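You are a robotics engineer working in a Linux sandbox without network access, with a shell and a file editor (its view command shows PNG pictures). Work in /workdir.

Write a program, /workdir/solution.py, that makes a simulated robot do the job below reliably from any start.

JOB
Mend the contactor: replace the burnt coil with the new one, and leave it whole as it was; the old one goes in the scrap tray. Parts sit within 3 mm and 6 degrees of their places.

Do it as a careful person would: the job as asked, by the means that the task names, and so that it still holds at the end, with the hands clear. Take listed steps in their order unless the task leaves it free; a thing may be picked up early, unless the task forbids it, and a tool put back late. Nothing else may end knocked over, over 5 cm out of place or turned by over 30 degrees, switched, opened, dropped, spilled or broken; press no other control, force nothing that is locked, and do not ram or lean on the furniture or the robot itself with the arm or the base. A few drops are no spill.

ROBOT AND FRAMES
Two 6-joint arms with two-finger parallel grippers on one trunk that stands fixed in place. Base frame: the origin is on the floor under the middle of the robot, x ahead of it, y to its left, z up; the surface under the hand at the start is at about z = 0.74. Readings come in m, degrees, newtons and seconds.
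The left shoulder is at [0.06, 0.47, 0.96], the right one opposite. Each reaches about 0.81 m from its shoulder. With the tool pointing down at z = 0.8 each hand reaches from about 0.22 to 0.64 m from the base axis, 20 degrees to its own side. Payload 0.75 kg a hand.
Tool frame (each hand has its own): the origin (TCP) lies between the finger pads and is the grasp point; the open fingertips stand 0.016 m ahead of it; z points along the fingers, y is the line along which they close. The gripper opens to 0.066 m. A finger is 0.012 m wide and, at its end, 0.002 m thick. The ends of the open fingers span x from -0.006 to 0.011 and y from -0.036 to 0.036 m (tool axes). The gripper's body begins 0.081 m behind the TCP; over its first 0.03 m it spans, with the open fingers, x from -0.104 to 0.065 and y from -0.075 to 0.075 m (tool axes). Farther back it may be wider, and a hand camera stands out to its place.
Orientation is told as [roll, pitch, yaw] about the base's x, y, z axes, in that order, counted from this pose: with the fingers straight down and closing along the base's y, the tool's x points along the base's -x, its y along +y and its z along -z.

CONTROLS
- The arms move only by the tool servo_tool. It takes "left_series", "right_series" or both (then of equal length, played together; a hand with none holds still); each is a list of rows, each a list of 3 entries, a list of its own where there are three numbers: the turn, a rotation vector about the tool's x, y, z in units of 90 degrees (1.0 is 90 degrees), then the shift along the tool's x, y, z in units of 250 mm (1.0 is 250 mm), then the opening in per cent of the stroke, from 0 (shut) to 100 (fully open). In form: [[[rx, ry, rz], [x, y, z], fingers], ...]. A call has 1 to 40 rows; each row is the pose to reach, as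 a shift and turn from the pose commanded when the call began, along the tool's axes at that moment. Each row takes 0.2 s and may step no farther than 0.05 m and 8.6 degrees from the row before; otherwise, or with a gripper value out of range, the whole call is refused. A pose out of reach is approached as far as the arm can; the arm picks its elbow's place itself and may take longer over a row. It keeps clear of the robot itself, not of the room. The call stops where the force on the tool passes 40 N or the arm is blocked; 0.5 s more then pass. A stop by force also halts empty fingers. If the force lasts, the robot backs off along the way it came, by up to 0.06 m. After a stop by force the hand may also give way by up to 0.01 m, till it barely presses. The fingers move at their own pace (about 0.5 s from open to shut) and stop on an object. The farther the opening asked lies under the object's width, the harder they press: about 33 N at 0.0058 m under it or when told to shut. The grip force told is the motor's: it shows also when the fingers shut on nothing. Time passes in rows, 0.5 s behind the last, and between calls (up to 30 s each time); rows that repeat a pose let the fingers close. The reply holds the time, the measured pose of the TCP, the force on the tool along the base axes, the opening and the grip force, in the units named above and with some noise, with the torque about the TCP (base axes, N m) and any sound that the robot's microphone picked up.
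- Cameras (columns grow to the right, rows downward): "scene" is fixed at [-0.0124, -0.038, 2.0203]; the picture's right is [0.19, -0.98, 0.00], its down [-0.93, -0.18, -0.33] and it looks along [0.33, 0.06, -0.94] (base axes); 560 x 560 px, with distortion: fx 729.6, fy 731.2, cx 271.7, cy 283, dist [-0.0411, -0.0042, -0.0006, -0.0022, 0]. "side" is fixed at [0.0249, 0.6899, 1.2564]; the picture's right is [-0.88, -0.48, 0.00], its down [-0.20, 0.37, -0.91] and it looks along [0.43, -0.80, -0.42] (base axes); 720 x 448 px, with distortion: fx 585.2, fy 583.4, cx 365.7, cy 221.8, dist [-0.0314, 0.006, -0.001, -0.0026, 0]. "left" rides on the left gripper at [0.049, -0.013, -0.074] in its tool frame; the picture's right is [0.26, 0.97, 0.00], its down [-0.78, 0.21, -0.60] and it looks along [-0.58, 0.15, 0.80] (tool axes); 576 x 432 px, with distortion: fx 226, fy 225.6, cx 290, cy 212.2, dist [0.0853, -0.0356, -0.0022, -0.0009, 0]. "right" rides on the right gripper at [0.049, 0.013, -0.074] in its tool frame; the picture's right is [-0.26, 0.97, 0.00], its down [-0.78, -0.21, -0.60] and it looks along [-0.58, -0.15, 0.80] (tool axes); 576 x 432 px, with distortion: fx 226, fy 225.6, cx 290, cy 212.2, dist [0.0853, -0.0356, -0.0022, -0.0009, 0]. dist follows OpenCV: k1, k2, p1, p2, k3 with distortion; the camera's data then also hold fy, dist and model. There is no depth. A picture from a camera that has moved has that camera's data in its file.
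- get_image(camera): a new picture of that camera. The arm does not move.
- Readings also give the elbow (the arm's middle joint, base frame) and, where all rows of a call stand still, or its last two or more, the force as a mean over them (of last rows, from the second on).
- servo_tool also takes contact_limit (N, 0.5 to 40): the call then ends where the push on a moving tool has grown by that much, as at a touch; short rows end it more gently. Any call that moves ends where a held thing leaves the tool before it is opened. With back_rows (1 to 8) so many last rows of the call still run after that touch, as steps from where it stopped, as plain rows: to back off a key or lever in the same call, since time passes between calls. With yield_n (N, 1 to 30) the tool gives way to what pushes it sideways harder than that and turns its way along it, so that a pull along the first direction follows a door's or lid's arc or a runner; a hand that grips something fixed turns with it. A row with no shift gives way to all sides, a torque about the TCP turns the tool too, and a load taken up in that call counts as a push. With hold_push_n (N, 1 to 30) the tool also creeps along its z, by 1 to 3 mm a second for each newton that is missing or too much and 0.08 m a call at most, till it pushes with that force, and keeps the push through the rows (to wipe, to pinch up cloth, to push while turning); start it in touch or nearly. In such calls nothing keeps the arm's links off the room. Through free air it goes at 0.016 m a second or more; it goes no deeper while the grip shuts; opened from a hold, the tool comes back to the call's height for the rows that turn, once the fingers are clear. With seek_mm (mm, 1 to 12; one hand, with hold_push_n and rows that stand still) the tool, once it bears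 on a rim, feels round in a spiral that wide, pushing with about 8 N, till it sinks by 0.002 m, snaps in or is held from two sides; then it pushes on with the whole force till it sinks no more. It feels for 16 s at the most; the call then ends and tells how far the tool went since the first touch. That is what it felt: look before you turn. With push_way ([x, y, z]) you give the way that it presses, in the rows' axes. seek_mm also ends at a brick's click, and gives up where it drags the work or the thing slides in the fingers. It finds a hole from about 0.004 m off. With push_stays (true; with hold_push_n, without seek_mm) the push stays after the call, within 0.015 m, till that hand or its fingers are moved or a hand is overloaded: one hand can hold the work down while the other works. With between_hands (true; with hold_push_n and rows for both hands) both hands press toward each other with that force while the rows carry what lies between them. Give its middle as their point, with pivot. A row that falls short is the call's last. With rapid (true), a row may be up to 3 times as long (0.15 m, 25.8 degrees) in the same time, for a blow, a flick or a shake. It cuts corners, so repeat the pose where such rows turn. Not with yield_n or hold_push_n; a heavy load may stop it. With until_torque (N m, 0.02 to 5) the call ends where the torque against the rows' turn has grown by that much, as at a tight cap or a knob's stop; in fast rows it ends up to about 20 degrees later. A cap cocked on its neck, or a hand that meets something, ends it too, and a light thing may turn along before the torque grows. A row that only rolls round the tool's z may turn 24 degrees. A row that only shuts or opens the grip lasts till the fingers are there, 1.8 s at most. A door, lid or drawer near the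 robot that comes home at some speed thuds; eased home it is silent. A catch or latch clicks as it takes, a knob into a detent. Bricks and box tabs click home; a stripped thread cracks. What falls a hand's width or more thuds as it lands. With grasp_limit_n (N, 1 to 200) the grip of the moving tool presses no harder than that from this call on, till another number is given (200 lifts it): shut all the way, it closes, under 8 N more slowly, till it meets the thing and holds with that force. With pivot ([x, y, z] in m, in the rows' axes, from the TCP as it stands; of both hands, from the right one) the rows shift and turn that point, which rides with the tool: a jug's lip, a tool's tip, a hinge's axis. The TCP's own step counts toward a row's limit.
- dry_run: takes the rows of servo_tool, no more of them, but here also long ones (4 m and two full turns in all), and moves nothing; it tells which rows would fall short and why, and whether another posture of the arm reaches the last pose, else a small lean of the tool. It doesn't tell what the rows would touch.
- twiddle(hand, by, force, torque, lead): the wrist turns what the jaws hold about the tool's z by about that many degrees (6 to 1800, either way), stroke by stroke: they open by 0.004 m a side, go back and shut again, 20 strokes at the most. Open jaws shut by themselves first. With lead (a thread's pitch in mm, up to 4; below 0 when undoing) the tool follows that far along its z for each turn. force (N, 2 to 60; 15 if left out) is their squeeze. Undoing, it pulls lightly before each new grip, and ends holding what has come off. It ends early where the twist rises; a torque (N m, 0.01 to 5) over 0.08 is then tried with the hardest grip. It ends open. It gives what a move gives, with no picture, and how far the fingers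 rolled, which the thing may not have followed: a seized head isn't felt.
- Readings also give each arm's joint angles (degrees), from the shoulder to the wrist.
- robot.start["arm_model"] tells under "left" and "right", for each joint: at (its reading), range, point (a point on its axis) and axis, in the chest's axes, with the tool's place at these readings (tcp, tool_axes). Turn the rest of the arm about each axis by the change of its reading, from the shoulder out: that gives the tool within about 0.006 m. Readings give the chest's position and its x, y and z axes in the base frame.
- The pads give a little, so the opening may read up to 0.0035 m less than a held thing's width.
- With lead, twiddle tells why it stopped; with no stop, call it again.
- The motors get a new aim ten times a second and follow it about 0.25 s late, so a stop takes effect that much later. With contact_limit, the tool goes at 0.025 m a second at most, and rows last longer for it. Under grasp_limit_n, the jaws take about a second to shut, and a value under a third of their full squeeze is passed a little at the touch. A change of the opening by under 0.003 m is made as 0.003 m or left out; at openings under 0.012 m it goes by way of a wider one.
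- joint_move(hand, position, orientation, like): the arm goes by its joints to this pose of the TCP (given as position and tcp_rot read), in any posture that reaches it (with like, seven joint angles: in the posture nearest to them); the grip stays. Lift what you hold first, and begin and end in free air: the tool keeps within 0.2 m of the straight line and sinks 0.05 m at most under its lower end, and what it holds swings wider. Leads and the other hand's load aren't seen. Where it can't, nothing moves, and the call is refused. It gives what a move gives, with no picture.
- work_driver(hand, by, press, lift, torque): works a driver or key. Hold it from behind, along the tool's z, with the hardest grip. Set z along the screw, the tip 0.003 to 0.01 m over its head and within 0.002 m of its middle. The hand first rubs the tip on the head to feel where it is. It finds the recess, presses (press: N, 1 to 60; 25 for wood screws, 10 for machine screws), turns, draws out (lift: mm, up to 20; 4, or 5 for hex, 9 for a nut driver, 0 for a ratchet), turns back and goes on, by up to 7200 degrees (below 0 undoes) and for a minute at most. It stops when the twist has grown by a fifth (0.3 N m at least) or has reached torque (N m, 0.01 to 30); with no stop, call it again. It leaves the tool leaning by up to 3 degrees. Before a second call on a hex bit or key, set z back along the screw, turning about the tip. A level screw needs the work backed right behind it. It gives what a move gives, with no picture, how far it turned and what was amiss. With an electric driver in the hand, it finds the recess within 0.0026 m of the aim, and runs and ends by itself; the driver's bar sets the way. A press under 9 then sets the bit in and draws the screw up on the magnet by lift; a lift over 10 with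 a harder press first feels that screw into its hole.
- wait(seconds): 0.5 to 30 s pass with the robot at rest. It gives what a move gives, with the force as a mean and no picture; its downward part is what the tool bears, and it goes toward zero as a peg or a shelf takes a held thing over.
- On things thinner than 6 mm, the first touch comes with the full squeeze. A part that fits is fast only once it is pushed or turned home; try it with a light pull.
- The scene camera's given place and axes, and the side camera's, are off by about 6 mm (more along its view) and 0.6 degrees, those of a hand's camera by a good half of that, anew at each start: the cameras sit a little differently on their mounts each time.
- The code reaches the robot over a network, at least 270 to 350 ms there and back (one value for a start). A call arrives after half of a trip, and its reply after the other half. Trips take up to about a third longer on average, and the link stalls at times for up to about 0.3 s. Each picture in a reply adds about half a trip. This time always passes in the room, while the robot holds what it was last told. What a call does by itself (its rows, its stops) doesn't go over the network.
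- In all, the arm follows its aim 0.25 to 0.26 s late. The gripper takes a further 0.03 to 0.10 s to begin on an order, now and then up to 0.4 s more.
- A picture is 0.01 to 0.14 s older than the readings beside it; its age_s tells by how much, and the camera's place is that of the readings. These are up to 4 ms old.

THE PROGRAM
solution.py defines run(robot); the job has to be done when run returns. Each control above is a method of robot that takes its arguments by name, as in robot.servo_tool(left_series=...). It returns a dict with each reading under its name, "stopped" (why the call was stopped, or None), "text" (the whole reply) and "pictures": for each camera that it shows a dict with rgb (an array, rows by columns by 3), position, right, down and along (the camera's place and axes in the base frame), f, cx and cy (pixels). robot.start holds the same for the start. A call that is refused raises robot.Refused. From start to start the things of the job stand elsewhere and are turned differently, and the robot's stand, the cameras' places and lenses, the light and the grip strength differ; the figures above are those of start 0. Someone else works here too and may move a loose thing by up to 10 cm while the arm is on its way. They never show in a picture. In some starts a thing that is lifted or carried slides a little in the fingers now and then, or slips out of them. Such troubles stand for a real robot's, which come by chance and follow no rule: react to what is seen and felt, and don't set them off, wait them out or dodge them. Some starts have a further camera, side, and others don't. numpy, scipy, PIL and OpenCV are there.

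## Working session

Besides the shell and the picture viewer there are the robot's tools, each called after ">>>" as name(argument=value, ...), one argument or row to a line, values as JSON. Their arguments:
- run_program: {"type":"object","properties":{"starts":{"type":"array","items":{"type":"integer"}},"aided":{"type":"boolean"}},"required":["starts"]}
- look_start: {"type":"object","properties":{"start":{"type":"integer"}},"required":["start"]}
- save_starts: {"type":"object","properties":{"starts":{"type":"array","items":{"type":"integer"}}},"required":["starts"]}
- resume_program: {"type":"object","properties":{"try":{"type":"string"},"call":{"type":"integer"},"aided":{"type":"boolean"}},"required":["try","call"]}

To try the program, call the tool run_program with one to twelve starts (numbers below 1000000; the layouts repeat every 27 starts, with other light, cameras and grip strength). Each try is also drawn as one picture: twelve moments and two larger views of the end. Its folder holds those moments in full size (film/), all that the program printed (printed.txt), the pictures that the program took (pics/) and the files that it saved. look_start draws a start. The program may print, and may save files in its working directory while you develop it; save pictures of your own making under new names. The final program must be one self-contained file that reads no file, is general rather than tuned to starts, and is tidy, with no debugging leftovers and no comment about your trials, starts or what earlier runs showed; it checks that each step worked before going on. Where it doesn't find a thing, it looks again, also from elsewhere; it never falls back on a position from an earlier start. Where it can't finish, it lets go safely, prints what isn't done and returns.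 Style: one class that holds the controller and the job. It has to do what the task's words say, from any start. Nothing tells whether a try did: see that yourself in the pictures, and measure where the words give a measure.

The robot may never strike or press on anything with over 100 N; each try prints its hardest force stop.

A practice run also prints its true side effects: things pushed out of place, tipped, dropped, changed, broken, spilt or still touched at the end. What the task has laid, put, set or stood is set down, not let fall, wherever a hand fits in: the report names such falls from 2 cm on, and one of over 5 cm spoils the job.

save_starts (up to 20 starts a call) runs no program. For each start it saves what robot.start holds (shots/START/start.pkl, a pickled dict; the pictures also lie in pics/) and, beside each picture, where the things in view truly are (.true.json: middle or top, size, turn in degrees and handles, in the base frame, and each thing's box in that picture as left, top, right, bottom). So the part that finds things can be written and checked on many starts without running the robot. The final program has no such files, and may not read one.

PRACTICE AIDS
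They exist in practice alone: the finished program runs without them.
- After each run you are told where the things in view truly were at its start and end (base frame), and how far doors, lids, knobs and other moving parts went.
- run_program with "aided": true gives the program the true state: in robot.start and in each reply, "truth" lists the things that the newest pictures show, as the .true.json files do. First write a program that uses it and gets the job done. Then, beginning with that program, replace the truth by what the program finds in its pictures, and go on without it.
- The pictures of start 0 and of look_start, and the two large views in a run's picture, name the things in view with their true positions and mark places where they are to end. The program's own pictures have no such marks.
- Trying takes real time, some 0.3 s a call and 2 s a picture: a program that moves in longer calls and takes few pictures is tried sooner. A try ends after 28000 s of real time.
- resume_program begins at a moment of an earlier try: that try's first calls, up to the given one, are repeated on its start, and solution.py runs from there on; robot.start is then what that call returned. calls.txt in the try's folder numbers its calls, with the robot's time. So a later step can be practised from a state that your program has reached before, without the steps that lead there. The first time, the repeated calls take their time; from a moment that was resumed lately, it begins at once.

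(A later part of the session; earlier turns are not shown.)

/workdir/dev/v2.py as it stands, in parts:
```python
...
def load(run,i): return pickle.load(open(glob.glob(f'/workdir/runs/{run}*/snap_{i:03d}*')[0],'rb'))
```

```bash
cd /workdir && python3 -c "
import json;d=json.load(open('shots/3/pics/000_scene.true.json'));print({k:v for k,v in d.items() if k!='things'});[print(t) for t in d['things'][:5]]"; ls runs/012_start3 runs/007_start4; ls runs/007_start4/pics | head -5; grep -v "   fit" runs/012_start3/printed.txt | sed -n '/t=267 grip/,/t=358 desc/p' | cut -c1-165
```

```text
{'time_s': 0.0}
{'name': 'new coil', 'centre': [0.299, -0.109, 0.755], 'size': [0.046, 0.048, 0.03], 'yaw': -146.0, 'tilt': 0, 'foot_top_z': [0.74, 0.77], 'box': [272, 290, 314, 334]}
{'name': 'arc cover', 'centre': [0.35, -0.005, 0.809], 'size': [0.1, 0.056, 0.033], 'yaw': -90.0, 'tilt': 0, 'foot_top_z': [0.792, 0.825], 'box': [193, 185, 286, 265]}
{'name': 'burnt coil', 'centre': [0.35, -0.005, 0.767], 'size': [0.046, 0.048, 0.03], 'yaw': -90.0, 'tilt': 0, 'foot_top_z': [0.752, 0.782], 'box': [216, 241, 252, 266]}
{'name': 'scrap tray', 'top': [0.355, -0.22, 0.744], 'size': [0.1, 0.1], 'yaw': -90.0}
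{'name': 'scrap tray', 'centre': [0.355, -0.22, 0.755], 'size': [0.11, 0.11, 0.03], 'yaw': -90.0, 'tilt': 0, 'foot_top_z': [0.74, 0.77], 'box': [335, 260, 448, 372]}
runs/007_start4:
calls.txt
film
film.png
pics
printed.txt
snap_000_right_g100.pkl
snap_001_right_g75.pkl
snap_002_right_g50.pkl
snap_003_right_g25.pkl
snap_004_right_g0.pkl
snap_005_left_hover.pkl
snap_006_left_g100.pkl
snap_007_left_g75.pkl
snap_008_left_g50.pkl
snap_009_left_g25.pkl
snap_010_left_g0.pkl
snap_011_left_touch.pkl
snap_012_left_touch.pkl
snap_013_left_touch.pkl
solution.py

runs/012_start3:
calls.txt
film
film.png
pics
printed.txt
record.pkl
solution.py
000_left.json
000_left.png
000_right.json
000_right.png
000_scene.json
  t=267 grip 19.5 F=[-2.2, 2.9, 4.5] skew=[-2.1   2.91  0.68] off=[13.08 11.2   1.7 ]
     mv t=271 travel n=17 z=89.9 e=[ 0.21  0.25 -4.2 ] want=[-25.76   6.85 -31.48  21.2   16.93 -45.5 ] miss=[ 0.05  0.5  -0.09 -0.11 -0.15  0.5 ] F=[-10.4, 16.1, -0
     mv t=274 nudge n=1 z=83.7 e=[-1.63 -1.02 -1.92] want=[ 0.    0.86  0.   -0.86 -1.32  0.44] miss=[-0.03  0.34 -0.25 -0.64  0.25  0.46] F=[-8.5, 13.3, 1.7]
     mv t=275 nudge n=1 z=83.7 e=[ 0.65 -0.61 -1.8 ] want=[ 0.   -0.22  0.    0.91  0.   -0.75] miss=[-0.05  0.32 -0.23  0.28 -0.12 -0.35] F=[2.5, -2.5, -9.8]
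     mv t=277 nudge n=1 z=85.7 e=[-1.16 -0.76  1.38] want=[ 0.79  0.    0.   -2.97  0.84  2.83] miss=[-0.05 -0.1  -0.09 -0.32  0.26  0.17] F=[1.7, -3.2, -10.0]
     mv t=278 nudge n=1 z=86.1 e=[0.84 0.38 0.73] want=[ 0.    0.    0.    0.65  0.   -0.5 ] miss=[ 0.19 -0.02 -0.1  -0.35  0.2   0.3 ] F=[-0.3, 1.0, -9.9]
     mv t=280 nudge n=1 z=87.7 e=[-0.18 -1.64  1.45] want=[ 0.    0.    0.   -0.29  0.    0.25] miss=[-0.01 -0.03 -0.16 -0.42 -0.03  0.15] F=[9.9, -14.4, -6.9]
     mv t=281 nudge n=1 z=80.3 e=[ 0.29  1.01 -3.49] want=[ 0.    0.38  0.    0.47  0.   -0.25] miss=[ 0.02  0.35  0.01  0.24 -0.1  -0.15] F=[-6.3, 10.4, 4.2]
     mv t=282 nudge n=1 z=81.3 e=[-0.17  0.43 -1.91] want=[ 0.   -0.28  0.   -0.35  0.    0.3 ] miss=[-0.04  0.26 -0.18  0.27  0.22 -0.2 ] F=[-1.9, 3.2, -8.8]
     mv t=284 nudge n=1 z=84.4 e=[ 0.12 -0.89  0.06] want=[ 0.  -0.2  0.   0.   0.   0. ] miss=[-0.01  0.16 -0.3  -0.1   0.18  0.  ] F=[8.8, -11.1, -7.3]
     mv t=285 nudge n=1 z=83.4 e=[-0.32  0.91 -2.59] want=[ 0.   -0.23  0.    0.42  0.49 -0.31] miss=[-0.    0.17  0.19  0.07 -0.18  0.11] F=[11.3, -16.8, -9.8]
     mv t=286 nudge n=1 z=83.8 e=[-1.43  1.52 -2.58] want=[ 0.   -0.31  0.    0.    0.    0.  ] miss=[-0.03  0.19  0.06  0.1   0.35  0.  ] F=[7.5, -9.6, -9.6]
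     mv t=287 nudge n=1 z=85.5 e=[-0.07  0.37  1.02] want=[ 0.    0.    0.   -0.2  -0.65  0.  ] miss=[ 0.03 -0.12 -0.01  0.01  0.21 -0.5 ] F=[9.5, -14.8, -8.1]
     mv t=288 nudge n=1 z=86.0 e=[-0.4 -0.7  0.5] want=[0.   0.   0.   0.   0.   0.46] miss=[ 0.02 -0.03  0.02 -0.39 -0.08  0.54] F=[3.3, -5.5, -9.6]
     mv t=290 nudge n=1 z=85.8 e=[0.2  1.32 0.42] want=[ 0.    0.    0.    0.2  -0.31 -0.49] miss=[ 0.09 -0.07 -0.02  0.1   0.39  0.19] F=[3.2, -4.1, -7.6]
     mv t=291 nudge n=1 z=86.8 e=[ 0.93 -0.43  0.51] want=[ 0.    0.    0.   -0.44 -0.28  0.  ] miss=[ 0.   -0.03 -0.02  0.14 -0.22 -0.6 ] F=[1.2, -4.2, -8.0]
     mv t=292 nudge n=1 z=86.3 e=[-0.39 -0.71  0.4 ] want=[-0.57  0.    0.    1.84  0.   -1.08] miss=[-0.04 -0.01 -0.04 -0.15 -0.03  0.08] F=[5.4, -4.9, -8.2]
     mv t=293 nudge n=1 z=86.6 e=[-0.3  -0.42  0.42] want=[ 0.    0.    0.    0.27  0.   -0.25] miss=[-0.03 -0.03 -0.02 -0.08 -0.    0.25] F=[4.2, -5.9, -7.7]
     mv t=294 nudge n=1 z=83.1 e=[-0.99  1.19 -1.46] want=[ 0.    0.2   0.    0.2   0.   -0.25] miss=[-0.   -0.05  0.38 -0.09 -0.16 -0.25] F=[2.6, -1.3, 3.3]
     mv t=297 nudge n=1 z=85.8 e=[-0.52  0.51 -0.62] want=[ 0.   -0.45  0.    0.    0.    0.55] miss=[-0.03  0.02  0.06  0.09  0.09  0.35] F=[3.5, -6.4, -10.4]
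     mv t=298 nudge n=1 z=87.1 e=[-0.44  0.19  1.03] want=[ 0.    0.    0.    0.   -0.28 -0.42] miss=[-0.02 -0.13  0.01 -0.    0.2   0.32] F=[6.1, -7.6, -8.2]
     mv t=299 nudge n=1 z=87.9 e=[ 0.8 -1.1  0.8] want=[ 0.    0.    0.    0.    0.   -0.31] miss=[ 0.01 -0.05  0.02 -0.1  -0.4   0.21] F=[10.4, -15.2, -7.9]
     mv t=300 nudge n=1 z=85.0 e=[ 0.94 -0.35  0.32] want=[0.   0.33 0.   0.   0.   0.  ] miss=[ 0.02 -0.04  0.06  0.1  -0.33 -0.4 ] F=[-1.9, 4.1, 1.7]
     mv t=301 nudge n=1 z=82.1 e=[-0.23  0.18 -2.57] want=[0.   0.   0.   0.   0.34 0.25] miss=[-0.02  0.27  0.02 -0.   -0.15  0.15] F=[-0.8, -0.5, 1.0]
     mv t=303 nudge n=1 z=84.2 e=[-1.51  1.36 -0.79] want=[ 0.   -0.23  0.    0.    0.   -0.27] miss=[-0.02  0.03 -0.02  0.02  0.61 -0.13] F=[-0.8, 0.1, -11.2]
     mv t=304 nudge n=1 z=87.2 e=[0.65 0.14 2.48] want=[ 0.    0.    0.    0.   -0.55  0.  ] miss=[ 0.   -0.24 -0.09  0.3   0.24 -0.4 ] F=[4.1, -5.9, -8.4]
     mv t=305 nudge n=1 z=87.7 e=[ 0.61 -0.27  0.38] want=[ 0.    0.    0.   -0.28  0.    0.46] miss=[-0.01 -0.   -0.06  0.18 -0.07 -0.36] F=[3.8, -6.9, -8.0]
     mv t=306 nudge n=1 z=85.8 e=[ 0.06 -2.17  0.84] want=[ 0.    0.29  0.   -0.2   0.    0.38] miss=[ 0.04 -0.07  0.17 -0.82 -0.73  0.32] F=[-4.0, 5.3, 1.6]
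     mv t=307 nudge n=1 z=83.2 e=[-1.06 -0.59 -1.71] want=[ 0.    0.    0.    0.74  0.56 -0.25] miss=[-0.02  0.19  0.03 -0.45 -0.13  0.15] F=[1.4, -3.6, 0.6]
     mv t=309 nudge n=1 z=84.6 e=[-1.42  2.22 -0.39] want=[ 0.   -0.27  0.    0.47  0.    0.  ] miss=[ 0.01 -0.08  0.08  0.15  0.7  -0.3 ] F=[-0.1, 0.0, -10.0]
     mv t=310 nudge n=1 z=87.3 e=[ 0.13 -1.25  1.93] want=[ 0.    0.    0.   -0.23 -0.69  0.28] miss=[-0.03 -0.16 -0.03 -0.17 -0.17  0.12] F=[5.9, -8.4, -8.5]
     mv t=311 nudge n=1 z=86.8 e=[ 0.24  0.86 -0.02] want=[ 0.    0.    0.    0.38  0.31 -0.32] miss=[-0.04 -0.01 -0.06  0.51  0.25 -0.98] F=[0.0, 0.4, -9.7]
     mv t=312 nudge n=1 z=84.5 e=[-0.51  0.98 -1.68] want=[ 0.7   0.21  0.   -2.92  0.    3.11] miss=[-0.08  0.11  0.04  0.43  0.12 -0.41] F=[-2.6, 3.4, 2.9]
     mv t=314 nudge n=1 z=85.4 e=[ 1.58  0.51 -2.1 ] want=[ 0.   -0.31  0.    0.    0.    0.  ] miss=[ 0.28  0.42 -0.36 -0.41  0.26  0.4 ] F=[-0.7, -0.3, -11.2]
     mv t=316 nudge n=1 z=89.1 e=[1.15 0.26 2.08] want=[ 0.    0.    0.   -0.6   0.    0.42] miss=[ 0.02 -0.2  -0.09  0.4   0.13 -0.32] F=[4.8, -7.3, -9.0]
     mv t=317 nudge n=1 z=84.4 e=[-0.42 -0.6  -1.75] want=[ 0.    0.33  0.   -0.47  0.    0.38] miss=[ 0.05  0.22  0.01 -0.54 -0.2   0.62] F=[-0.8, -0.3, 3.2]
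     mv t=318 nudge n=1 z=83.3 e=[-0.89 -0.24 -0.91] want=[ 0.    0.    0.    0.34  0.   -0.42] miss=[-0.01  0.1   0.02 -0.34  0.01  0.42] F=[0.0, 0.6, 3.9]
     mv t=319 nudge n=1 z=85.6 e=[-0.1   0.31 -0.75] want=[-0.46 -0.43  0.    2.06  0.   -1.95] miss=[-0.02  0.08 -0.04  0.15  0.08 -0.35] F=[2.4, -3.8, -9.9]
     mv t=320 nudge n=1 z=87.1 e=[ 0.  -0.3  1.5] want=[0.   0.   0.   0.   0.   0.26] miss=[-0.05 -0.17  0.02  0.11  0.   -0.26] F=[1.5, -1.3, -9.9]
     mv t=321 line_up n=1 z=81.1 e=[-0.08 -0.73  1.78] want=[ 0.   0.8  0.  -0.  -0.   0. ] miss=[-0.03 -0.21  0.08 -0.11 -0.14  0.3 ] F=[0.9, 2.5, 7.4]
  t=321 p37 entered [-0.2  -0.49 12.04] [ 0.88  0.11 -0.13]
     mv t=322 nudge n=1 z=79.1 e=[0.23 0.11 1.97] want=[ 0.    0.44  0.    0.   -0.3   0.  ] miss=[ 0.03 -0.26  0.09  0.    0.03  0.3 ] F=[-0.4, 3.8, 9.6]
     mv t=323 nudge n=1 z=78.4 e=[0.28 0.07 5.26] want=[ 0.    0.67  0.   -0.2  -0.49  0.  ] miss=[ 0.08 -0.59  0.02 -0.1   0.41  0.  ] F=[-4.8, 11.0, 13.6]
     mv t=324 nudge n=1 z=78.3 e=[ 0.37 -0.05  9.18] want=[ 0.    1.04  0.   -0.27 -0.79  0.32] miss=[ 0.03 -1.01 -0.02  0.18  0.76 -0.32] F=[-3.6, 13.3, 17.9]
  t=324 descend touch=True e=[ 0.46 -0.65 17.3 ] F=[-3.6, 13.3, 17.9]
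     mv t=326 glide n=2 z=96.8 e=[ 1.76 -3.15  3.9 ] want=[ 0.08 -1.89  1.27 -0.18  0.16  0.07] miss=[-0.08 -0.05 -0.61  0.18 -0.03 -0.37] F=[10.9, -17.0, -7.5]
  t=326 p38 grip moved [-0.6   0.06 -0.13] [-0.18 -3.84 -0.  ]
     mv t=329 nudge n=1 z=82.5 e=[-0.28  3.94 -3.2 ] want=[0.   1.08 0.   0.   0.   0.35] miss=[ 0.39  0.13  0.34 -0.61  0.46  0.55] F=[-0.2, -1.6, 5.2]
     mv t=330 nudge n=1 z=84.4 e=[ 0.26  1.5  -1.03] want=[-1.15 -0.33  0.    3.16 -1.26 -2.72] miss=[ 0.16  0.09 -0.02 -0.15  0.33  0.32] F=[7.5, -10.8, -7.8]
     mv t=331 nudge n=1 z=87.1 e=[ 0.05 -1.97  2.26] want=[ 0.    0.    0.   -0.24 -0.35  0.  ] miss=[-0.04 -0.19  0.03 -0.37 -0.4  -0.1 ] F=[11.6, -15.5, -7.0]
     mv t=332 nudge n=1 z=86.8 e=[-0.64  0.41  0.38] want=[0.   0.   0.   0.46 0.49 0.  ] miss=[-0.   -0.05 -0.02 -0.06  0.29  0.  ] F=[7.1, -9.6, -9.4]
     mv t=333 nudge n=1 z=84.0 e=[-0.58  0.92 -1.08] want=[ 0.    0.22  0.    0.   -0.39  0.  ] miss=[0.01 0.07 0.04 0.01 0.22 0.  ] F=[-1.1, 2.3, 3.8]
     mv t=335 nudge n=1 z=82.8 e=[-1.19  0.55 -1.1 ] want=[ 0.   0.   0.   0.  -0.3  0. ] miss=[-0.05  0.09 -0.02 -0.01  0.29  0.  ] F=[-1.8, 2.9, 2.7]
     mv t=336 nudge n=1 z=82.2 e=[-0.93  1.4  -0.95] want=[ 0.    0.    0.    0.   -0.37  0.  ] miss=[0.02 0.03 0.05 0.01 0.39 0.  ] F=[-5.0, 7.2, 1.9]
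     mv t=337 nudge n=1 z=82.3 e=[-0.23  0.22 -0.38] want=[ 0.   0.   0.   0.  -0.5  0. ] miss=[-0.01  0.03 -0.01  0.02  0.08  0.  ] F=[-2.1, 5.7, 2.9]
     mv t=338 nudge n=1 z=82.4 e=[ 0.4 -0.9  0.1] want=[0.   0.   0.   0.   0.   0.25] miss=[-0.08  0.01  0.02  0.18 -0.36 -0.15] F=[1.1, 0.3, 3.9]
     mv t=339 nudge n=1 z=82.0 e=[-0.   0.2 -0.4] want=[ 0.    0.    0.    0.    0.   -0.25] miss=[-0.04  0.02  0.04  0.21 -0.05 -0.35] F=[-1.2, 3.2, 2.5]
     mv t=342 nudge n=1 z=81.8 e=[ 0.26  0.1  -0.48] want=[ 0.    0.    0.   -0.2   0.    0.36] miss=[-0.02  0.06 -0.03  0.19 -0.03 -0.36] F=[-0.5, 2.7, 2.7]
     mv t=343 nudge n=1 z=86.0 e=[ 0.52 -1.3   0.57] want=[ 0.    1.71 -4.82  1.33  6.75 -1.4 ] miss=[ 0.01 -0.02  0.01 -0.22 -0.39  0.5 ] F=[-11.2, 16.9, 1.5]
     mv t=344 nudge n=1 z=84.7 e=[ 0.96 -1.55 -0.9 ] want=[ 0.    0.    0.    0.2   0.4  -0.47] miss=[-0.    0.39 -0.54 -0.    0.08 -0.13] F=[-10.1, 17.0, 0.3]
     mv t=345 nudge n=1 z=84.7 e=[ 0.93 -1.31  0.37] want=[0.   0.   0.   0.   0.47 0.  ] miss=[-0.    0.1  -0.22 -0.   -0.18  0.  ] F=[-5.9, 8.6, 0.2]
     mv t=346 nudge n=1 z=84.0 e=[-0.52  0.83 -0.35] want=[0.   0.   0.   0.   0.45 0.  ] miss=[-0.01  0.04 -0.07  0.1   0.36 -0.1 ] F=[-9.5, 15.2, -0.8]
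     mv t=348 nudge n=1 z=84.8 e=[-0.01  0.6   0.3 ] want=[0.   0.   0.   0.24 0.   0.  ] miss=[-0.02  0.06 -0.24  0.25  0.49  0.  ] F=[-8.7, 13.9, -0.6]
     mv t=349 nudge n=1 z=84.9 e=[-0.55  0.64 -0.21] want=[ 0.    0.    0.   -0.2  -0.31  0.  ] miss=[-0.06  0.03 -0.07  0.21  0.32 -0.1 ] F=[-10.5, 16.4, 0.6]
     mv t=350 nudge n=1 z=85.4 e=[-1.01 -0.16  0.29] want=[ 0.    0.    0.    0.   -0.28 -0.25] miss=[ 0.02 -0.   -0.05 -0.4   0.24  0.25] F=[-10.9, 16.1, 0.3]
     mv t=352 nudge n=1 z=85.1 e=[ 0.04  0.11 -0.16] want=[ 0.    0.    0.    0.36  0.   -0.25] miss=[-0.03  0.02 -0.03  0.14  0.04 -0.25] F=[-4.4, 7.7, 1.9]
     mv t=353 nudge n=1 z=83.7 e=[ 0.3 -0.4 -1.4] want=[0.   0.   0.   0.   0.   0.25] miss=[ 0.01  0.01  0.34 -0.1  -0.72  0.55] F=[1.0, -0.5, 0.4]
     mv t=355 line_up n=1 z=80.7 e=[ 0.43 -0.39  2.21] want=[ 0.    0.53  0.   -0.   -0.    0.  ] miss=[ 0.01 -0.27  0.09  0.   -0.12 -0.  ] F=[-5.3, 9.3, 3.9]
  t=355 p42 entered [ 0.24  0.19 12.12] [ 0.64 -0.25 -0.6 ]
     mv t=356 nudge n=1 z=80.5 e=[0.26 0.34 3.77] want=[ 0.    0.44  0.   -0.2  -0.36 -0.46] miss=[ 0.03 -0.44  0.04  0.08  0.29  0.06] F=[-6.4, 10.5, 9.5]
     mv t=357 nudge n=1 z=77.6 e=[0.34 0.69 4.9 ] want=[ 0.    0.86  0.   -0.2  -0.69  0.  ] miss=[ 0.03 -0.54 -0.03  0.21  0.57 -0.1 ] F=[-4.7, 9.5, 10.3]
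     mv t=358 nudge n=1 z=77.4 e=[0.4  0.63 8.75] want=[ 0.    1.    0.   -0.37 -0.89  0.39] miss=[ 0.02 -0.98  0.03  0.28  0.8  -0.49] F=[-9.2, 16.5, 15.7]
  t=358 descend touch=True e=[ 0.46  0.24 16.84] F=[-9.2, 16.5, 15.7]
```

```bash
cd /workdir && ls -la . src dev && cat src/a_geometry.py src/b_vision.py
```

```text
.:
total 204
drwxr-xr-x 10 agent agent   4096 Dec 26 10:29 .
drwxr-xr-x 22 root  root    4096 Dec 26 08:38 ..
drwxr-xr-x  2 agent agent   4096 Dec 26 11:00 __pycache__
-rw-r--r--  1 agent agent  56317 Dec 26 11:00 core.py
drwxr-xr-x  2 agent agent   4096 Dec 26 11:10 dev
drwxr-xr-x  2 agent agent   4096 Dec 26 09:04 pics
drwxr-xr-x 18 agent agent   4096 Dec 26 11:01 runs
drwxr-xr-x 29 agent agent   4096 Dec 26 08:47 shots
-rw-r--r--  1 agent agent 109250 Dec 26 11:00 solution.py
drwxr-xr-x  2 agent agent   4096 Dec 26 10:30 src
drwxr-xr-x  2 agent agent   4096 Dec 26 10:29 src_v009
drwxr-xr-x  3 agent agent   4096 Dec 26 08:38 start0

dev:
total 212
drwxr-xr-x  2 agent agent 4096 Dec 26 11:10 .
drwxr-xr-x 10 agent agent 4096 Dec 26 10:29 ..
-rw-r--r--  1 agent agent 3609 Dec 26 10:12 ba.py
-rw-r--r--  1 agent agent 4861 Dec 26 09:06 base.pkl
-rw-r--r--  1 agent agent 3059 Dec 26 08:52 base.py
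-rwxr-xr-x  1 agent agent  290 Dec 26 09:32 build.sh
-rw-r--r--  1 agent agent 3809 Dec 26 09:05 bundle.py
-rw-r--r--  1 agent agent 1829 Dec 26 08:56 ctl0.py
-rw-r--r--  1 agent agent 5769 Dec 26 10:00 emb.py
-rw-r--r--  1 agent agent 2586 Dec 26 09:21 f1.py
-rw-r--r--  1 agent agent 1599 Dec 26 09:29 f2.py
-rw-r--r--  1 agent agent 4925 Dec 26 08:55 fit0.py
-rw-r--r--  1 agent agent  358 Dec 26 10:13 fixed.txt
-rw-r--r--  1 agent agent 2623 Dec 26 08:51 geo.py
-rw-r--r--  1 agent agent 5912 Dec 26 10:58 hook.py
-rwxr-xr-x  1 agent agent  150 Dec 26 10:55 log.sh
-rw-r--r--  1 agent agent  351 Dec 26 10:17 m1.py
-rw-r--r--  1 agent agent  980 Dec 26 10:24 m2.py
-rw-r--r--  1 agent agent 1324 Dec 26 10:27 m3.py
-rw-r--r--  1 agent agent 3585 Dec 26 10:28 m4.py
-rw-r--r--  1 agent agent  291 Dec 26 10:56 m5.py
-rw-r--r--  1 agent agent 1184 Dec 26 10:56 m6.py
-rw-r--r--  1 agent agent 1996 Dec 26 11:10 m7.py
-rw-r--r--  1 agent agent  606 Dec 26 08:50 mont.py
-rw-r--r--  1 agent agent 1833 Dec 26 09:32 p1.py
-rw-r--r--  1 agent agent 1713 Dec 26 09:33 p2.py
-rw-r--r--  1 agent agent 4496 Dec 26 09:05 poses006.pkl
-rw-r--r--  1 agent agent 1978 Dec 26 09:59 rec.py
-rw-r--r--  1 agent agent  723 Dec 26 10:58 replay.py
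-rw-r--r--  1 agent agent  447 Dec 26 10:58 resume.py
-rw-r--r--  1 agent agent 1023 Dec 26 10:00 s1.py
-rw-r--r--  1 agent agent  431 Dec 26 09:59 sh.py
-rw-r--r--  1 agent agent  388 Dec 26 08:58 snaps.py
-rw-r--r--  1 agent agent  697 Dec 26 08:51 t1.py
-rw-r--r--  1 agent agent 1152 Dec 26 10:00 t10.py
-rw-r--r--  1 agent agent 1368 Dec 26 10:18 t11.py
-rw-r--r--  1 agent agent 2819 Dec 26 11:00 t13.py
-rw-r--r--  1 agent agent  230 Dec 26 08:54 t2.py
-rw-r--r--  1 agent agent 1433 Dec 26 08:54 t3.py
-rw-r--r--  1 agent agent  474 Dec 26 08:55 t4.py
-rw-r--r--  1 agent agent 1218 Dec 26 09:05 t5.py
-rw-r--r--  1 agent agent 1385 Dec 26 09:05 t6.py
-rw-r--r--  1 agent agent 2127 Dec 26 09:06 t7.py
-rw-r--r--  1 agent agent 1311 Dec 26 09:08 t8.py
-rw-r--r--  1 agent agent 1129 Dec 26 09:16 t9.py
-rw-r--r--  1 agent agent 2321 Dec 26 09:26 v1.py
-rw-r--r--  1 agent agent  296 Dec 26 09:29 v2.py
-rw-r--r--  1 agent agent  568 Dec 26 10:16 v3.py

src:
total 72
drwxr-xr-x  2 agent agent  4096 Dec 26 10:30 .
drwxr-xr-x 10 agent agent  4096 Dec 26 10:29 ..
-rw-r--r--  1 agent agent  7494 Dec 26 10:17 a_geometry.py
-rw-r--r--  1 agent agent 13099 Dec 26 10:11 b_vision.py
-rw-r--r--  1 agent agent  6922 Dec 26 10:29 c_hand.py
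-rw-r--r--  1 agent agent 28802 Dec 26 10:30 d_job.py
"""Mend a contactor: open it, swap its burnt coil for the new one and close it again.

Every thing is known as a set of coloured boxes. The scene camera finds the things, and the hand
cameras fit their edges to a fraction of a millimetre for each grasp and each insertion.
Lengths are in metres and angles in radians, except in the tables of shapes (millimetres).
"""
from types import SimpleNamespace

import cv2
import numpy as np
from scipy.spatial.transform import Rotation

MM, DEG = 0.001, np.pi / 180
TABLE = 0.74
UP = np.array([0.0, 0.0, 1.0])


# ---------------------------------------------------------------- poses (4 x 4, or stacks of them)

def pose(rotvec=(0, 0, 0), position=(0, 0, 0)):
    rotvec, position = np.broadcast_arrays(np.array(rotvec, float), np.array(position, float))
    out = np.zeros(rotvec.shape[:-1] + (4, 4))
    turns = Rotation.from_rotvec(rotvec.reshape(-1, 3).copy()).as_matrix()
    out[..., :3, :3] = turns.reshape(rotvec.shape + (3,))
    out[..., :3, 3], out[..., 3, 3] = position, 1
    return out


def turn(axis, angle):
    return pose(np.multiply.outer(angle, np.eye(3)["xyz".index(axis)]))


def shift(position):
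    return pose(position=position)


def raised(at, height):
    return shift(np.multiply.outer(height, UP)) @ at


def about(point, rotvec):
    return pose(rotvec, point) @ shift(-np.asarray(point))


def inverse(at):
    return np.linalg.inv(at)


def apply(at, points):
    return points @ np.swapaxes(at[..., :3, :3], -1, -2) + at[..., None, :3, 3]


def rotvec_of(at):
    return Rotation.from_matrix(at[..., :3, :3]).as_rotvec()


def angle_between(a, b):
    return np.linalg.norm(rotvec_of(inverse(a) @ b), axis=-1)


def wrapped(angle):
    return (angle + np.pi) % (2 * np.pi) - np.pi


def norm(vectors):
    return np.linalg.norm(vectors, axis=-1)


# ---------------------------------------------------------------- the things

COLOURS = dict(mat=(135, 175, 135), shade=(62, 90, 62), steel=(205, 200, 200), pale=(190, 182, 168), dark=(62, 60, 60),
               iron=(105, 102, 100), red=(175, 48, 38), copper=(150, 92, 40), brass=(210, 168, 72),
               brown=(84, 58, 42), blue=(58, 105, 185), beige=(235, 212, 170),
               pink=(250, 135, 120), azure=(135, 165, 235))
TONES = {name: np.sqrt(np.array(rgb, np.float32) + 8) for name, rgb in COLOURS.items()}


def boxes(colour, x, y, z):
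    """Boxes mirrored about x = 0 and y = 0; a span is a half width, or (inner, outer)."""
    def spans(span):
        return [(-span, span)] if np.isscalar(span) else [span, (-span[1], -span[0])]
    return [(colour, sx, sy, z) for sx in spans(x) for sy in spans(y)]


def body(parts, colours, symmetry, pinch=0.0, seat=0.0, rim=0.0, rounded=np.inf):
    """A thing made of boxes, with points along its edges.

    colours are those by which it is spotted, symmetry the number of its like turns about z, pinch
    the height of the fingertips on it, seat the height of its foot in the contactor and rim the
    height at which its foot would land if it missed its guides. Corners are rounded off from
    that far out on.
    """
    spans = np.array([part[1:] for part in parts], float)
    low, high = spans[..., 0], spans[..., 1]
    paint = np.array([-1] + [list(TONES).index(part[0]) for part in parts])

    def paint_at(points):
        inside = ((points[:, None] > low) & (points[:, None] < high)).all(2)
        return paint[(inside * np.arange(1, len(parts) + 1)).max(1)]

    points, ways = [], []
    for span in spans:
        for axis in np.flatnonzero(span[:, 1] - span[:, 0] >= 3):
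            count = int((span[axis, 1] - span[axis, 0]) / 2)
            way, u, v = np.roll(np.eye(3), -axis, 0)
            along = np.outer(np.linspace(*span[axis], 2 * count + 1)[1::2], way)
            for corner in [u * i + v * j for i in u @ span for j in v @ span]:
                a, b, c, d = (paint_at(along + corner + 0.06 * (i * u + j * v))
                              for i in (-1, 1) for j in (-1, 1))
                flat = (a == b) & (c == d) | (a == c) & (b == d)
                straight = np.abs(along + corner)[:, :2].min(1) < rounded
                edge = straight & ~flat & (np.min([a, b, c, d], 0) < 0)
                points.append((along + corner)[edge])
                ways.append(np.tile(way, (edge.sum(), 1)))
    points, first = np.unique(np.vstack(points).round(1), axis=0, return_index=True)
    half = np.array([high[:, 0].max(), high[:, 1].max(), high[:, 2].max() / 2]).round() * MM
    return SimpleNamespace(low=low * MM, high=high * MM, points=points * MM,
                           tones=np.array([TONES[part[0]] for part in parts]),
                           ways=np.vstack(ways)[first], half=half, middle=half[2] * UP,
                           colours=colours, symmetry=symmetry,
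                           pinch=pinch * MM, seat=seat * MM, rim=rim * MM)


def coil(*colours):
    colour = colours[0]
    bobbin = [box for x, y, z in ((24, 23, (0.3, 2.3)), (20.6, 19.5, (2.3, 28)), (24, 23, (28, 30)))
              for box in boxes(colour, (10.5, x), y, z) + boxes(colour, 10.5, (8.5, y), z)]
    terminals = [("brass", (-24.2, -15.1), y, (30, 31.2)) for y in ((-20, -10.2), (10.2, 20))]
    return body(bobbin + terminals, colours, 1, pinch=12, seat=12, rim=46)


BODIES = {
    "base": body(boxes("steel", 50, 70, (0, 4)) + [("brass", (-44.1, -33.4), (-20, 20), (3, 4.02))]
                 + boxes("dark", 28, 50.1, (4, 12)) + boxes("dark", 28, (39, 50.1), (12, 52))
                 + boxes("dark", 23.5, (39, 45.7), (52, 57.7))
                 + boxes("dark", (11, 15.3), (32.5, 39), (12, 54))
                 + boxes("iron", 10, (29.3, 38), (12, 46.1)) + boxes("iron", 9.6, 7.5, (12, 46.1)),
                 ("steel", "pale"), 1),
    "cover": body(boxes("pale", 28, 50, (30, 33)) + boxes("pale", (24.5, 28), 50, (0, 30))
                  + boxes("pale", 24.5, (46.5, 50), (0, 30))
                  + [box for x in (12.1, 16.2, 20.2) for y in (9, (19, 37))
                     for box in boxes("dark", (x - 0.8, x + 0.8), y, (32, 33.02))],
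                  ("steel", "pale"), 2, pinch=12, seat=52, rim=58),
    "carrier": body(boxes("red", 16, 31.3, (9, 17.5)) + boxes("red", (10.8, 16), 31.3, (0, 9))
                    + [box for y in (5, (16, 25.6)) for box in boxes("red", 16, y, (17.5, 20.49))
                       + boxes("copper", 16, y, (20.49, 20.5))],
                    ("red", "copper"), 2, pinch=6, seat=53, rim=62),
    "armature": body(boxes("shade", 9.7, 37.7, (0.2, 15.79)) + boxes("iron", 9.7, 37.7, (15.79, 15.8)),
                     ("iron", "dark", "steel", "pale"), 2, pinch=6, seat=46.1, rim=58),
    "burnt coil": coil("brown"),
    "new coil": coil("blue", "azure"),
    "tray": body(boxes("red", 50, 50, (0, 4)) + boxes("red", (49.9, 50), 50, (4, 30))
                 + boxes("red", 50, (49.9, 50), (4, 30))
                 + boxes("red", (50, 54.6), 54.6, (29.9, 30)) + boxes("red", 50, (50, 54.6), (29.9, 30)),
                 ("red", "pink"), 4, rounded=44),
}
TRAY_FLOOR = 4 * MM


def corners(low, high):
    """The eight corners of each box."""
    picks = np.array([[i, j, k] for i in (0, 1) for j in (0, 1) for k in (0, 1)], bool)
    return np.where(picks, high[..., None, :], low[..., None, :])


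def hull_of(name):
    return corners(BODIES[name].middle - BODIES[name].half, BODIES[name].middle + BODIES[name].half)


def middle_of(name, at):
    return apply(at, BODIES[name].middle[None])[..., 0, :]


# ---------------------------------------------------------------- seeing

def disc(radius):
    return cv2.getStructuringElement(cv2.MORPH_ELLIPSE, (2 * radius + 1,) * 2)


def view_of(picture, camera=None):
    """A picture made ready for fitting; camera is its pose, if known better than it is given."""
    if camera is None:
        axes = np.column_stack([picture[key] for key in ("right", "down", "along")])
        camera = pose(Rotation.from_matrix(axes).as_rotvec(), picture["position"])
    rgb = np.asarray(picture["rgb"], np.float32)[..., :3]
    soft = cv2.GaussianBlur(rgb, (0, 0), 1.0) + 4
    greenness = np.log(soft[..., 1] ** 2 / (soft[..., 0] * soft[..., 2]))
    green = (greenness > 0.3) & (soft[..., 1] > np.maximum(soft[..., 0], 70))
    if green.mean() > 0.02:
        rgb = rgb * (np.array(COLOURS["mat"]) / np.median(rgb[green], 0)).astype(np.float32)
    tone = np.sqrt(rgb + 8)
    view = SimpleNamespace(camera=camera, tone=tone, free=np.ones(rgb.shape[:2], np.uint8),
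                           focal=np.array([picture["f"], picture.get("fy", picture["f"])]),
                           centre=np.array([picture["cx"], picture["cy"]]),
                           dist=np.array(picture.get("dist", np.zeros(5)), float))
    for key, blur in (("sharp", 0.7), ("blunt", 1.3)):
        smooth = cv2.GaussianBlur(tone, (0, 0), blur)
        slopes = [cv2.Sobel(smooth, -1, i, 1 - i, scale=1 / 8) for i in (1, 0)]
        steep = norm(np.dstack(slopes)) + 1e-6
        broad = cv2.morphologyEx(steep, cv2.MORPH_OPEN, disc(round(3 * blur + 0.5)))  # soft shadows
        setattr(view, key, [slope * (1 - broad / steep)[..., None] for slope in slopes])
    return view


def project(view, points):
    local = (points - view.camera[:3, 3]) @ view.camera[:3, :3]
    x, y = np.moveaxis(local[..., :2] / np.maximum(local[..., 2:], MM), -1, 0)
    k1, k2, p1, p2, k3 = view.dist
    r = np.minimum(x * x + y * y, 3.0)
    scale = 1 + r * (k1 + r * (k2 + r * k3))
    bent = np.stack([x * scale + 2 * p1 * x * y + p2 * (r + 2 * x * x),
                     y * scale + 2 * p2 * x * y + p1 * (r + 2 * y * y)], -1)
    return np.clip(bent * view.focal + view.centre, -5000, 5000)


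def ground_point(view, pixel, height):
    lens = np.array([[view.focal[0], 0, view.centre[0]], [0, view.focal[1], view.centre[1]], UP])
    flat = cv2.undistortPoints(np.array([[pixel]], float), lens, view.dist).ravel()
    ray = view.camera[:3, :3] @ np.append(flat, 1)
    return view.camera[:3, 3] + ray * (height - view.camera[2, 3]) / ray[2]


def sample(image, pixels):
    """The picture's values at a 2-D array of pixel positions; zero outside it."""
    return cv2.remap(image, pixels.astype(np.float32), None, cv2.INTER_LINEAR)


def in_sight(view, pixels):
    inside = ((pixels > 3) & (pixels < np.array(view.free.shape[::-1]) - 4)).all(-1)
    column, row = np.moveaxis((pixels * inside[..., None]).round().astype(int), -1, 0)
    return inside & (view.free[row, column] > 0)


def fill_hull(image, pixels, value):
    hull = cv2.convexHull(pixels.round().astype(np.int32))
    cv2.fillConvexPoly(image, hull, value)


def trace(eye, rays, things):
    """How far along each ray (1 is its length) the first thing lies, and that thing's tone."""
    depth, tone = np.full(len(rays), np.inf), np.tile(TONES["mat"], (len(rays), 1))
    for name, at in things.items():
        shape = BODIES[name]
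        to_middle = middle_of(name, at) - eye
        near = np.flatnonzero(norm(np.cross(rays, to_middle)) < 1.05 * norm(shape.half) * norm(rays))
        start, ways = (eye - at[:3, 3]) @ at[:3, :3], (rays[near] @ at[:3, :3])[:, None] + 1e-12
        a, b = (shape.low - start) / ways, (shape.high - start) / ways
        enter, leave = np.minimum(a, b).max(2), np.maximum(a, b).min(2)
        enter[(enter > leave) | (enter < 0)] = np.inf
        first = enter.min(1) < depth[near]
        depth[near[first]] = enter.min(1)[first]
        tone[near[first]] = shape.tones[enter.argmin(1)[first]]
    return depth, tone


def edges_at(view, points, ways, before, after):
    """Edge points in the picture, with the changes of tone that may show across each."""
    pixels = project(view, points)
    along = project(view, points + ways * MM) - pixels
    normals = along[:, ::-1] * [-1, 1] / (norm(along)[:, None] + 1e-9)
    crease = norm(after - before) < 1.5
    step = np.where(crease[:, None], 1, after - before)
    hue = step - step.mean(1, keepdims=True)  # holds under any shade or glare
    shiny = crease | (before == TONES["iron"]).all(1) | (after == TONES["iron"]).all(1)
    steps = np.stack([step, np.where(norm(hue)[:, None] > 0.8, hue, step)]
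                     + [np.where(shiny[:, None], grey, step) for grey in (-1, 1)], 2)
    return SimpleNamespace(points=points, pixels=pixels, normals=normals, crease=crease, ways=ways,
                           steps=(steps / np.linalg.norm(steps, axis=1, keepdims=True)).astype(np.float32),
                           weights=np.minimum(norm(along), 2) * np.where(crease, 0.35, 1))


def outline(view, moving, fixed):
    """The edges of the moving things that the view should show."""
    things, eye = {**fixed, **moving}, view.camera[:3, 3]
    points = np.vstack([apply(at, BODIES[name].points) for name, at in moving.items()])
    ways = np.vstack([BODIES[name].ways @ at[:3, :3].T for name, at in moving.items()])
    seen = np.flatnonzero(in_sight(view, project(view, points)))
    rays = points[seen] - eye
    clear = (1 - trace(eye, rays, things)[0]) * norm(rays) < 0.5 * MM
    seen, rays = seen[clear], rays[clear]
    across = np.cross(rays, ways[seen])
    across *= (norm(rays) / (norm(across) + 1e-9) / view.focal[0])[:, None]
    beside = rays + np.multiply.outer([-1.6, -0.3, 0.3, 1.6], across)
    tones = trace(eye, beside.reshape(-1, 3), things)[1].reshape(4, -1, 3)
    plain = (norm(tones[3] - tones[0]) < 1.5) == (norm(tones[2] - tones[1]) < 1.5)
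    return edges_at(view, points[seen[plain]], ways[seen[plain]], tones[0, plain], tones[3, plain])


def response(slopes, edges, pixels, pick=slice(None)):
    """How strongly the picture shows each edge (rows) at each of several pixels (columns)."""
    across = sum(sample(slope, pixels) * edges.normals[pick, None, i, None].astype(np.float32)
                 for i, slope in enumerate(slopes))
    return (across @ edges.steps[pick]).max(2)


def spread(at, turns, shifts):
    """Twists that tell how unsure a pose is, by the errors about and along its axes."""
    spins = at[:3, :3].T * np.array(turns)[:, None] * DEG
    slides = at[:3, :3].T * np.array(shifts)[:, None] * MM
    return np.block([[spins, np.cross(at[:3, 3], spins)], [np.zeros((3, 3)), slides]])


def twisted(twist, point):
    return shift(np.cross(twist[..., :3], point) + twist[..., 3:]) @ about(point, twist[..., :3])


def flow(view, points, twists):
    """Pixel motion of the points (n x 2 x k) for one unit of each twist."""
    speeds = np.cross(twists[:, None, :3], points) + twists[:, None, 3:]
    return np.moveaxis(project(view, points + 0.01 * speeds) - project(view, points), 0, -1) * 100


def scan(view, edges, twists, tries):
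    """Rough matches of the edges within their spread, as (evidence, amount of each twist)."""
    total = np.cumsum(edges.weights)
    pick = np.searchsorted(total, np.linspace(0, total[-1], 162)[1:-1])
    points = edges.points[pick]
    motion = flow(view, points, twists)
    drift = motion.mean(0)
    to_shift = np.linalg.pinv(drift)
    reach = np.clip(2.5 * norm(drift), 3, 50)
    axes = [np.arange(-np.ceil(r / 2), np.ceil(r / 2) + 1) * 2 for r in reach]
    shifts = np.stack(np.meshgrid(*axes), -1).reshape(-1, 2)
    slid = np.swapaxes(motion @ to_shift @ shifts.T, 1, 2)
    draws = np.random.default_rng(0).normal(size=(tries, len(twists)))
    draws[0] = 0
    matches = []
    for amounts in draws - draws @ drift.T @ to_shift.T:
        pixels = project(view, apply(twisted(amounts @ twists, points.mean(0)), points))
        shown = np.clip(response(view.blunt, edges, pixels[:, None] + slid, pick) / 0.5, 0, 1).mean(0)
        moves = amounts + shifts @ to_shift.T
        evidence = shown - 0.25 - 0.005 * (moves ** 2).sum(1)
        matches.append((evidence.max() * total[-1], moves[evidence.argmax()]))
    return matches


def refine(view, edges_for, twists, amounts, point):
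    """Pull the edges onto the picture's; edges_for gives them for a correction of the pose."""
    for radius in (5, 3, 2, 1.5):
        edges = edges_for(twisted(amounts @ twists, point))
        if len(edges.points) < 12:
            return None
        offsets = np.arange(-radius - 0.5, radius + 0.6, 0.25)
        shown = response(view.sharp, edges,
                         edges.pixels[:, None] + offsets[:, None] * edges.normals[:, None])
        shown, offsets, before, after = shown[:, 1:-1], offsets[1:-1], shown[:, :-2], shown[:, 2:]
        peaks = (shown >= before) & (shown > after)
        appeal = peaks * np.sqrt(np.clip(shown, 0, 1)) * np.exp(-(offsets / radius) ** 2)
        best = np.arange(len(shown)), appeal.argmax(1)
        gaps = offsets[best[1]]
        strength = np.clip((shown[best] - 0.08) / 0.3, 0, 1) * (appeal[best] > 0)
        motion = np.einsum("ni,nik->nk", edges.normals, flow(view, edges.points, twists))
        change = np.zeros(len(twists))
        for _ in range(8):
            trust = edges.weights * strength / (1 + ((gaps - motion @ change) * 4 / radius) ** 2)
            change = np.linalg.solve((motion.T * trust) @ motion + 3 * np.eye(len(twists)),
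                                     (motion.T * trust) @ gaps - 3 * amounts)
        amounts = amounts + change
    matched = strength * np.clip(2.5 - 2 * np.abs(gaps - motion @ change), 0, 1)
    score = np.average(matched, weights=edges.weights)
    return SimpleNamespace(correction=twisted(amounts @ twists, point), score=score,
                           size=edges.weights.sum(), surprise=norm(amounts),
                           evidence=(score - 0.4) * edges.weights.sum() - amounts @ amounts)


def best_match(view, models, twists, tries):
    """The best fit among several models, each a function that gives edges for a correction."""
    rough = []
    for index, edges_for in enumerate(models):
        edges = edges_for(np.eye(4))
        if len(edges.points) >= 12:
            rough += [(evidence, index, amounts, edges.points.mean(0))
                      for evidence, amounts in scan(view, edges, twists, tries)]
    fits = []
    for _, index, amounts, point in sorted(rough, key=lambda match: -match[0])[:3 + len(rough) // 12]:
        found = refine(view, models[index], twists, amounts, point)
        if found:
            found.index = index
            fits.append(found)
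    return max(fits, key=lambda found: found.evidence, default=None)


def fit(view, guesses, fixed, twists, tries):
    """Fit things to the view. Each guess holds the poses of things that move as one."""
    def moved(guess, correction):
        return {name: correction @ at for name, at in guess.items()}

    models = [lambda correction, guess=guess: outline(view, moved(guess, correction), fixed)
              for guess in guesses]
    found = best_match(view, models, twists, tries)
    if found:
        found.poses = moved(guesses[found.index], found.correction)
    return found


def colour_map(view):
    """The name of the nearest known colour at each pixel, whatever its shading."""
    tone = cv2.GaussianBlur(view.tone, (0, 0), 0.7)
    misses = []
    for known in TONES.values():
        shade = tone @ known / (known @ known)
        misses.append(norm(tone - shade[..., None] * known) + 4 * np.maximum(np.abs(shade - 1) - 0.1, 0))
    return np.array(list(TONES))[np.argmin(misses, 0)]


def silhouette(view, things, margin):
    mask = np.zeros(view.free.shape, np.uint8)
    for name, at in things.items():
        for box in corners(BODIES[name].low, BODIES[name].high):
            fill_hull(mask, project(view, apply(at, box)), 1)
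    return cv2.dilate(mask, np.ones((2 * margin + 1,) * 2, np.uint8)) > 0


def sightings(view, name, others, count):
    """Places on the table where the view shows the thing's colours in the midst of the mat."""
    shape, colours = BODIES[name], colour_map(view)
    like = np.isin(colours, shape.colours) & ~silhouette(view, others, 1) & (view.free > 0)
    distance = norm(ground_point(view, view.centre, TABLE) - view.camera[:3, 3])
    size = np.sqrt(shape.half[0] * shape.half[1]) * view.focal[0] / distance
    inner, outer = (cv2.GaussianBlur(like.astype(np.float32), (0, 0), k * size) for k in (0.6, 1.6))
    around = cv2.GaussianBlur(np.isin(colours, ("mat", "shade")).astype(np.float32), (0, 0), 1.6 * size)
    appeal = (inner - outer) * around
    places = []
    for _ in range(count):
        _, top, _, pixel = cv2.minMaxLoc(appeal)
        if top < 0.01:
            break
        places.append(ground_point(view, pixel, TABLE + 1.5 * shape.half[2]) * [1, 1, 0] + TABLE * UP)
        cv2.circle(appeal, pixel, int(1.5 * size), 0, -1)
    return places
```

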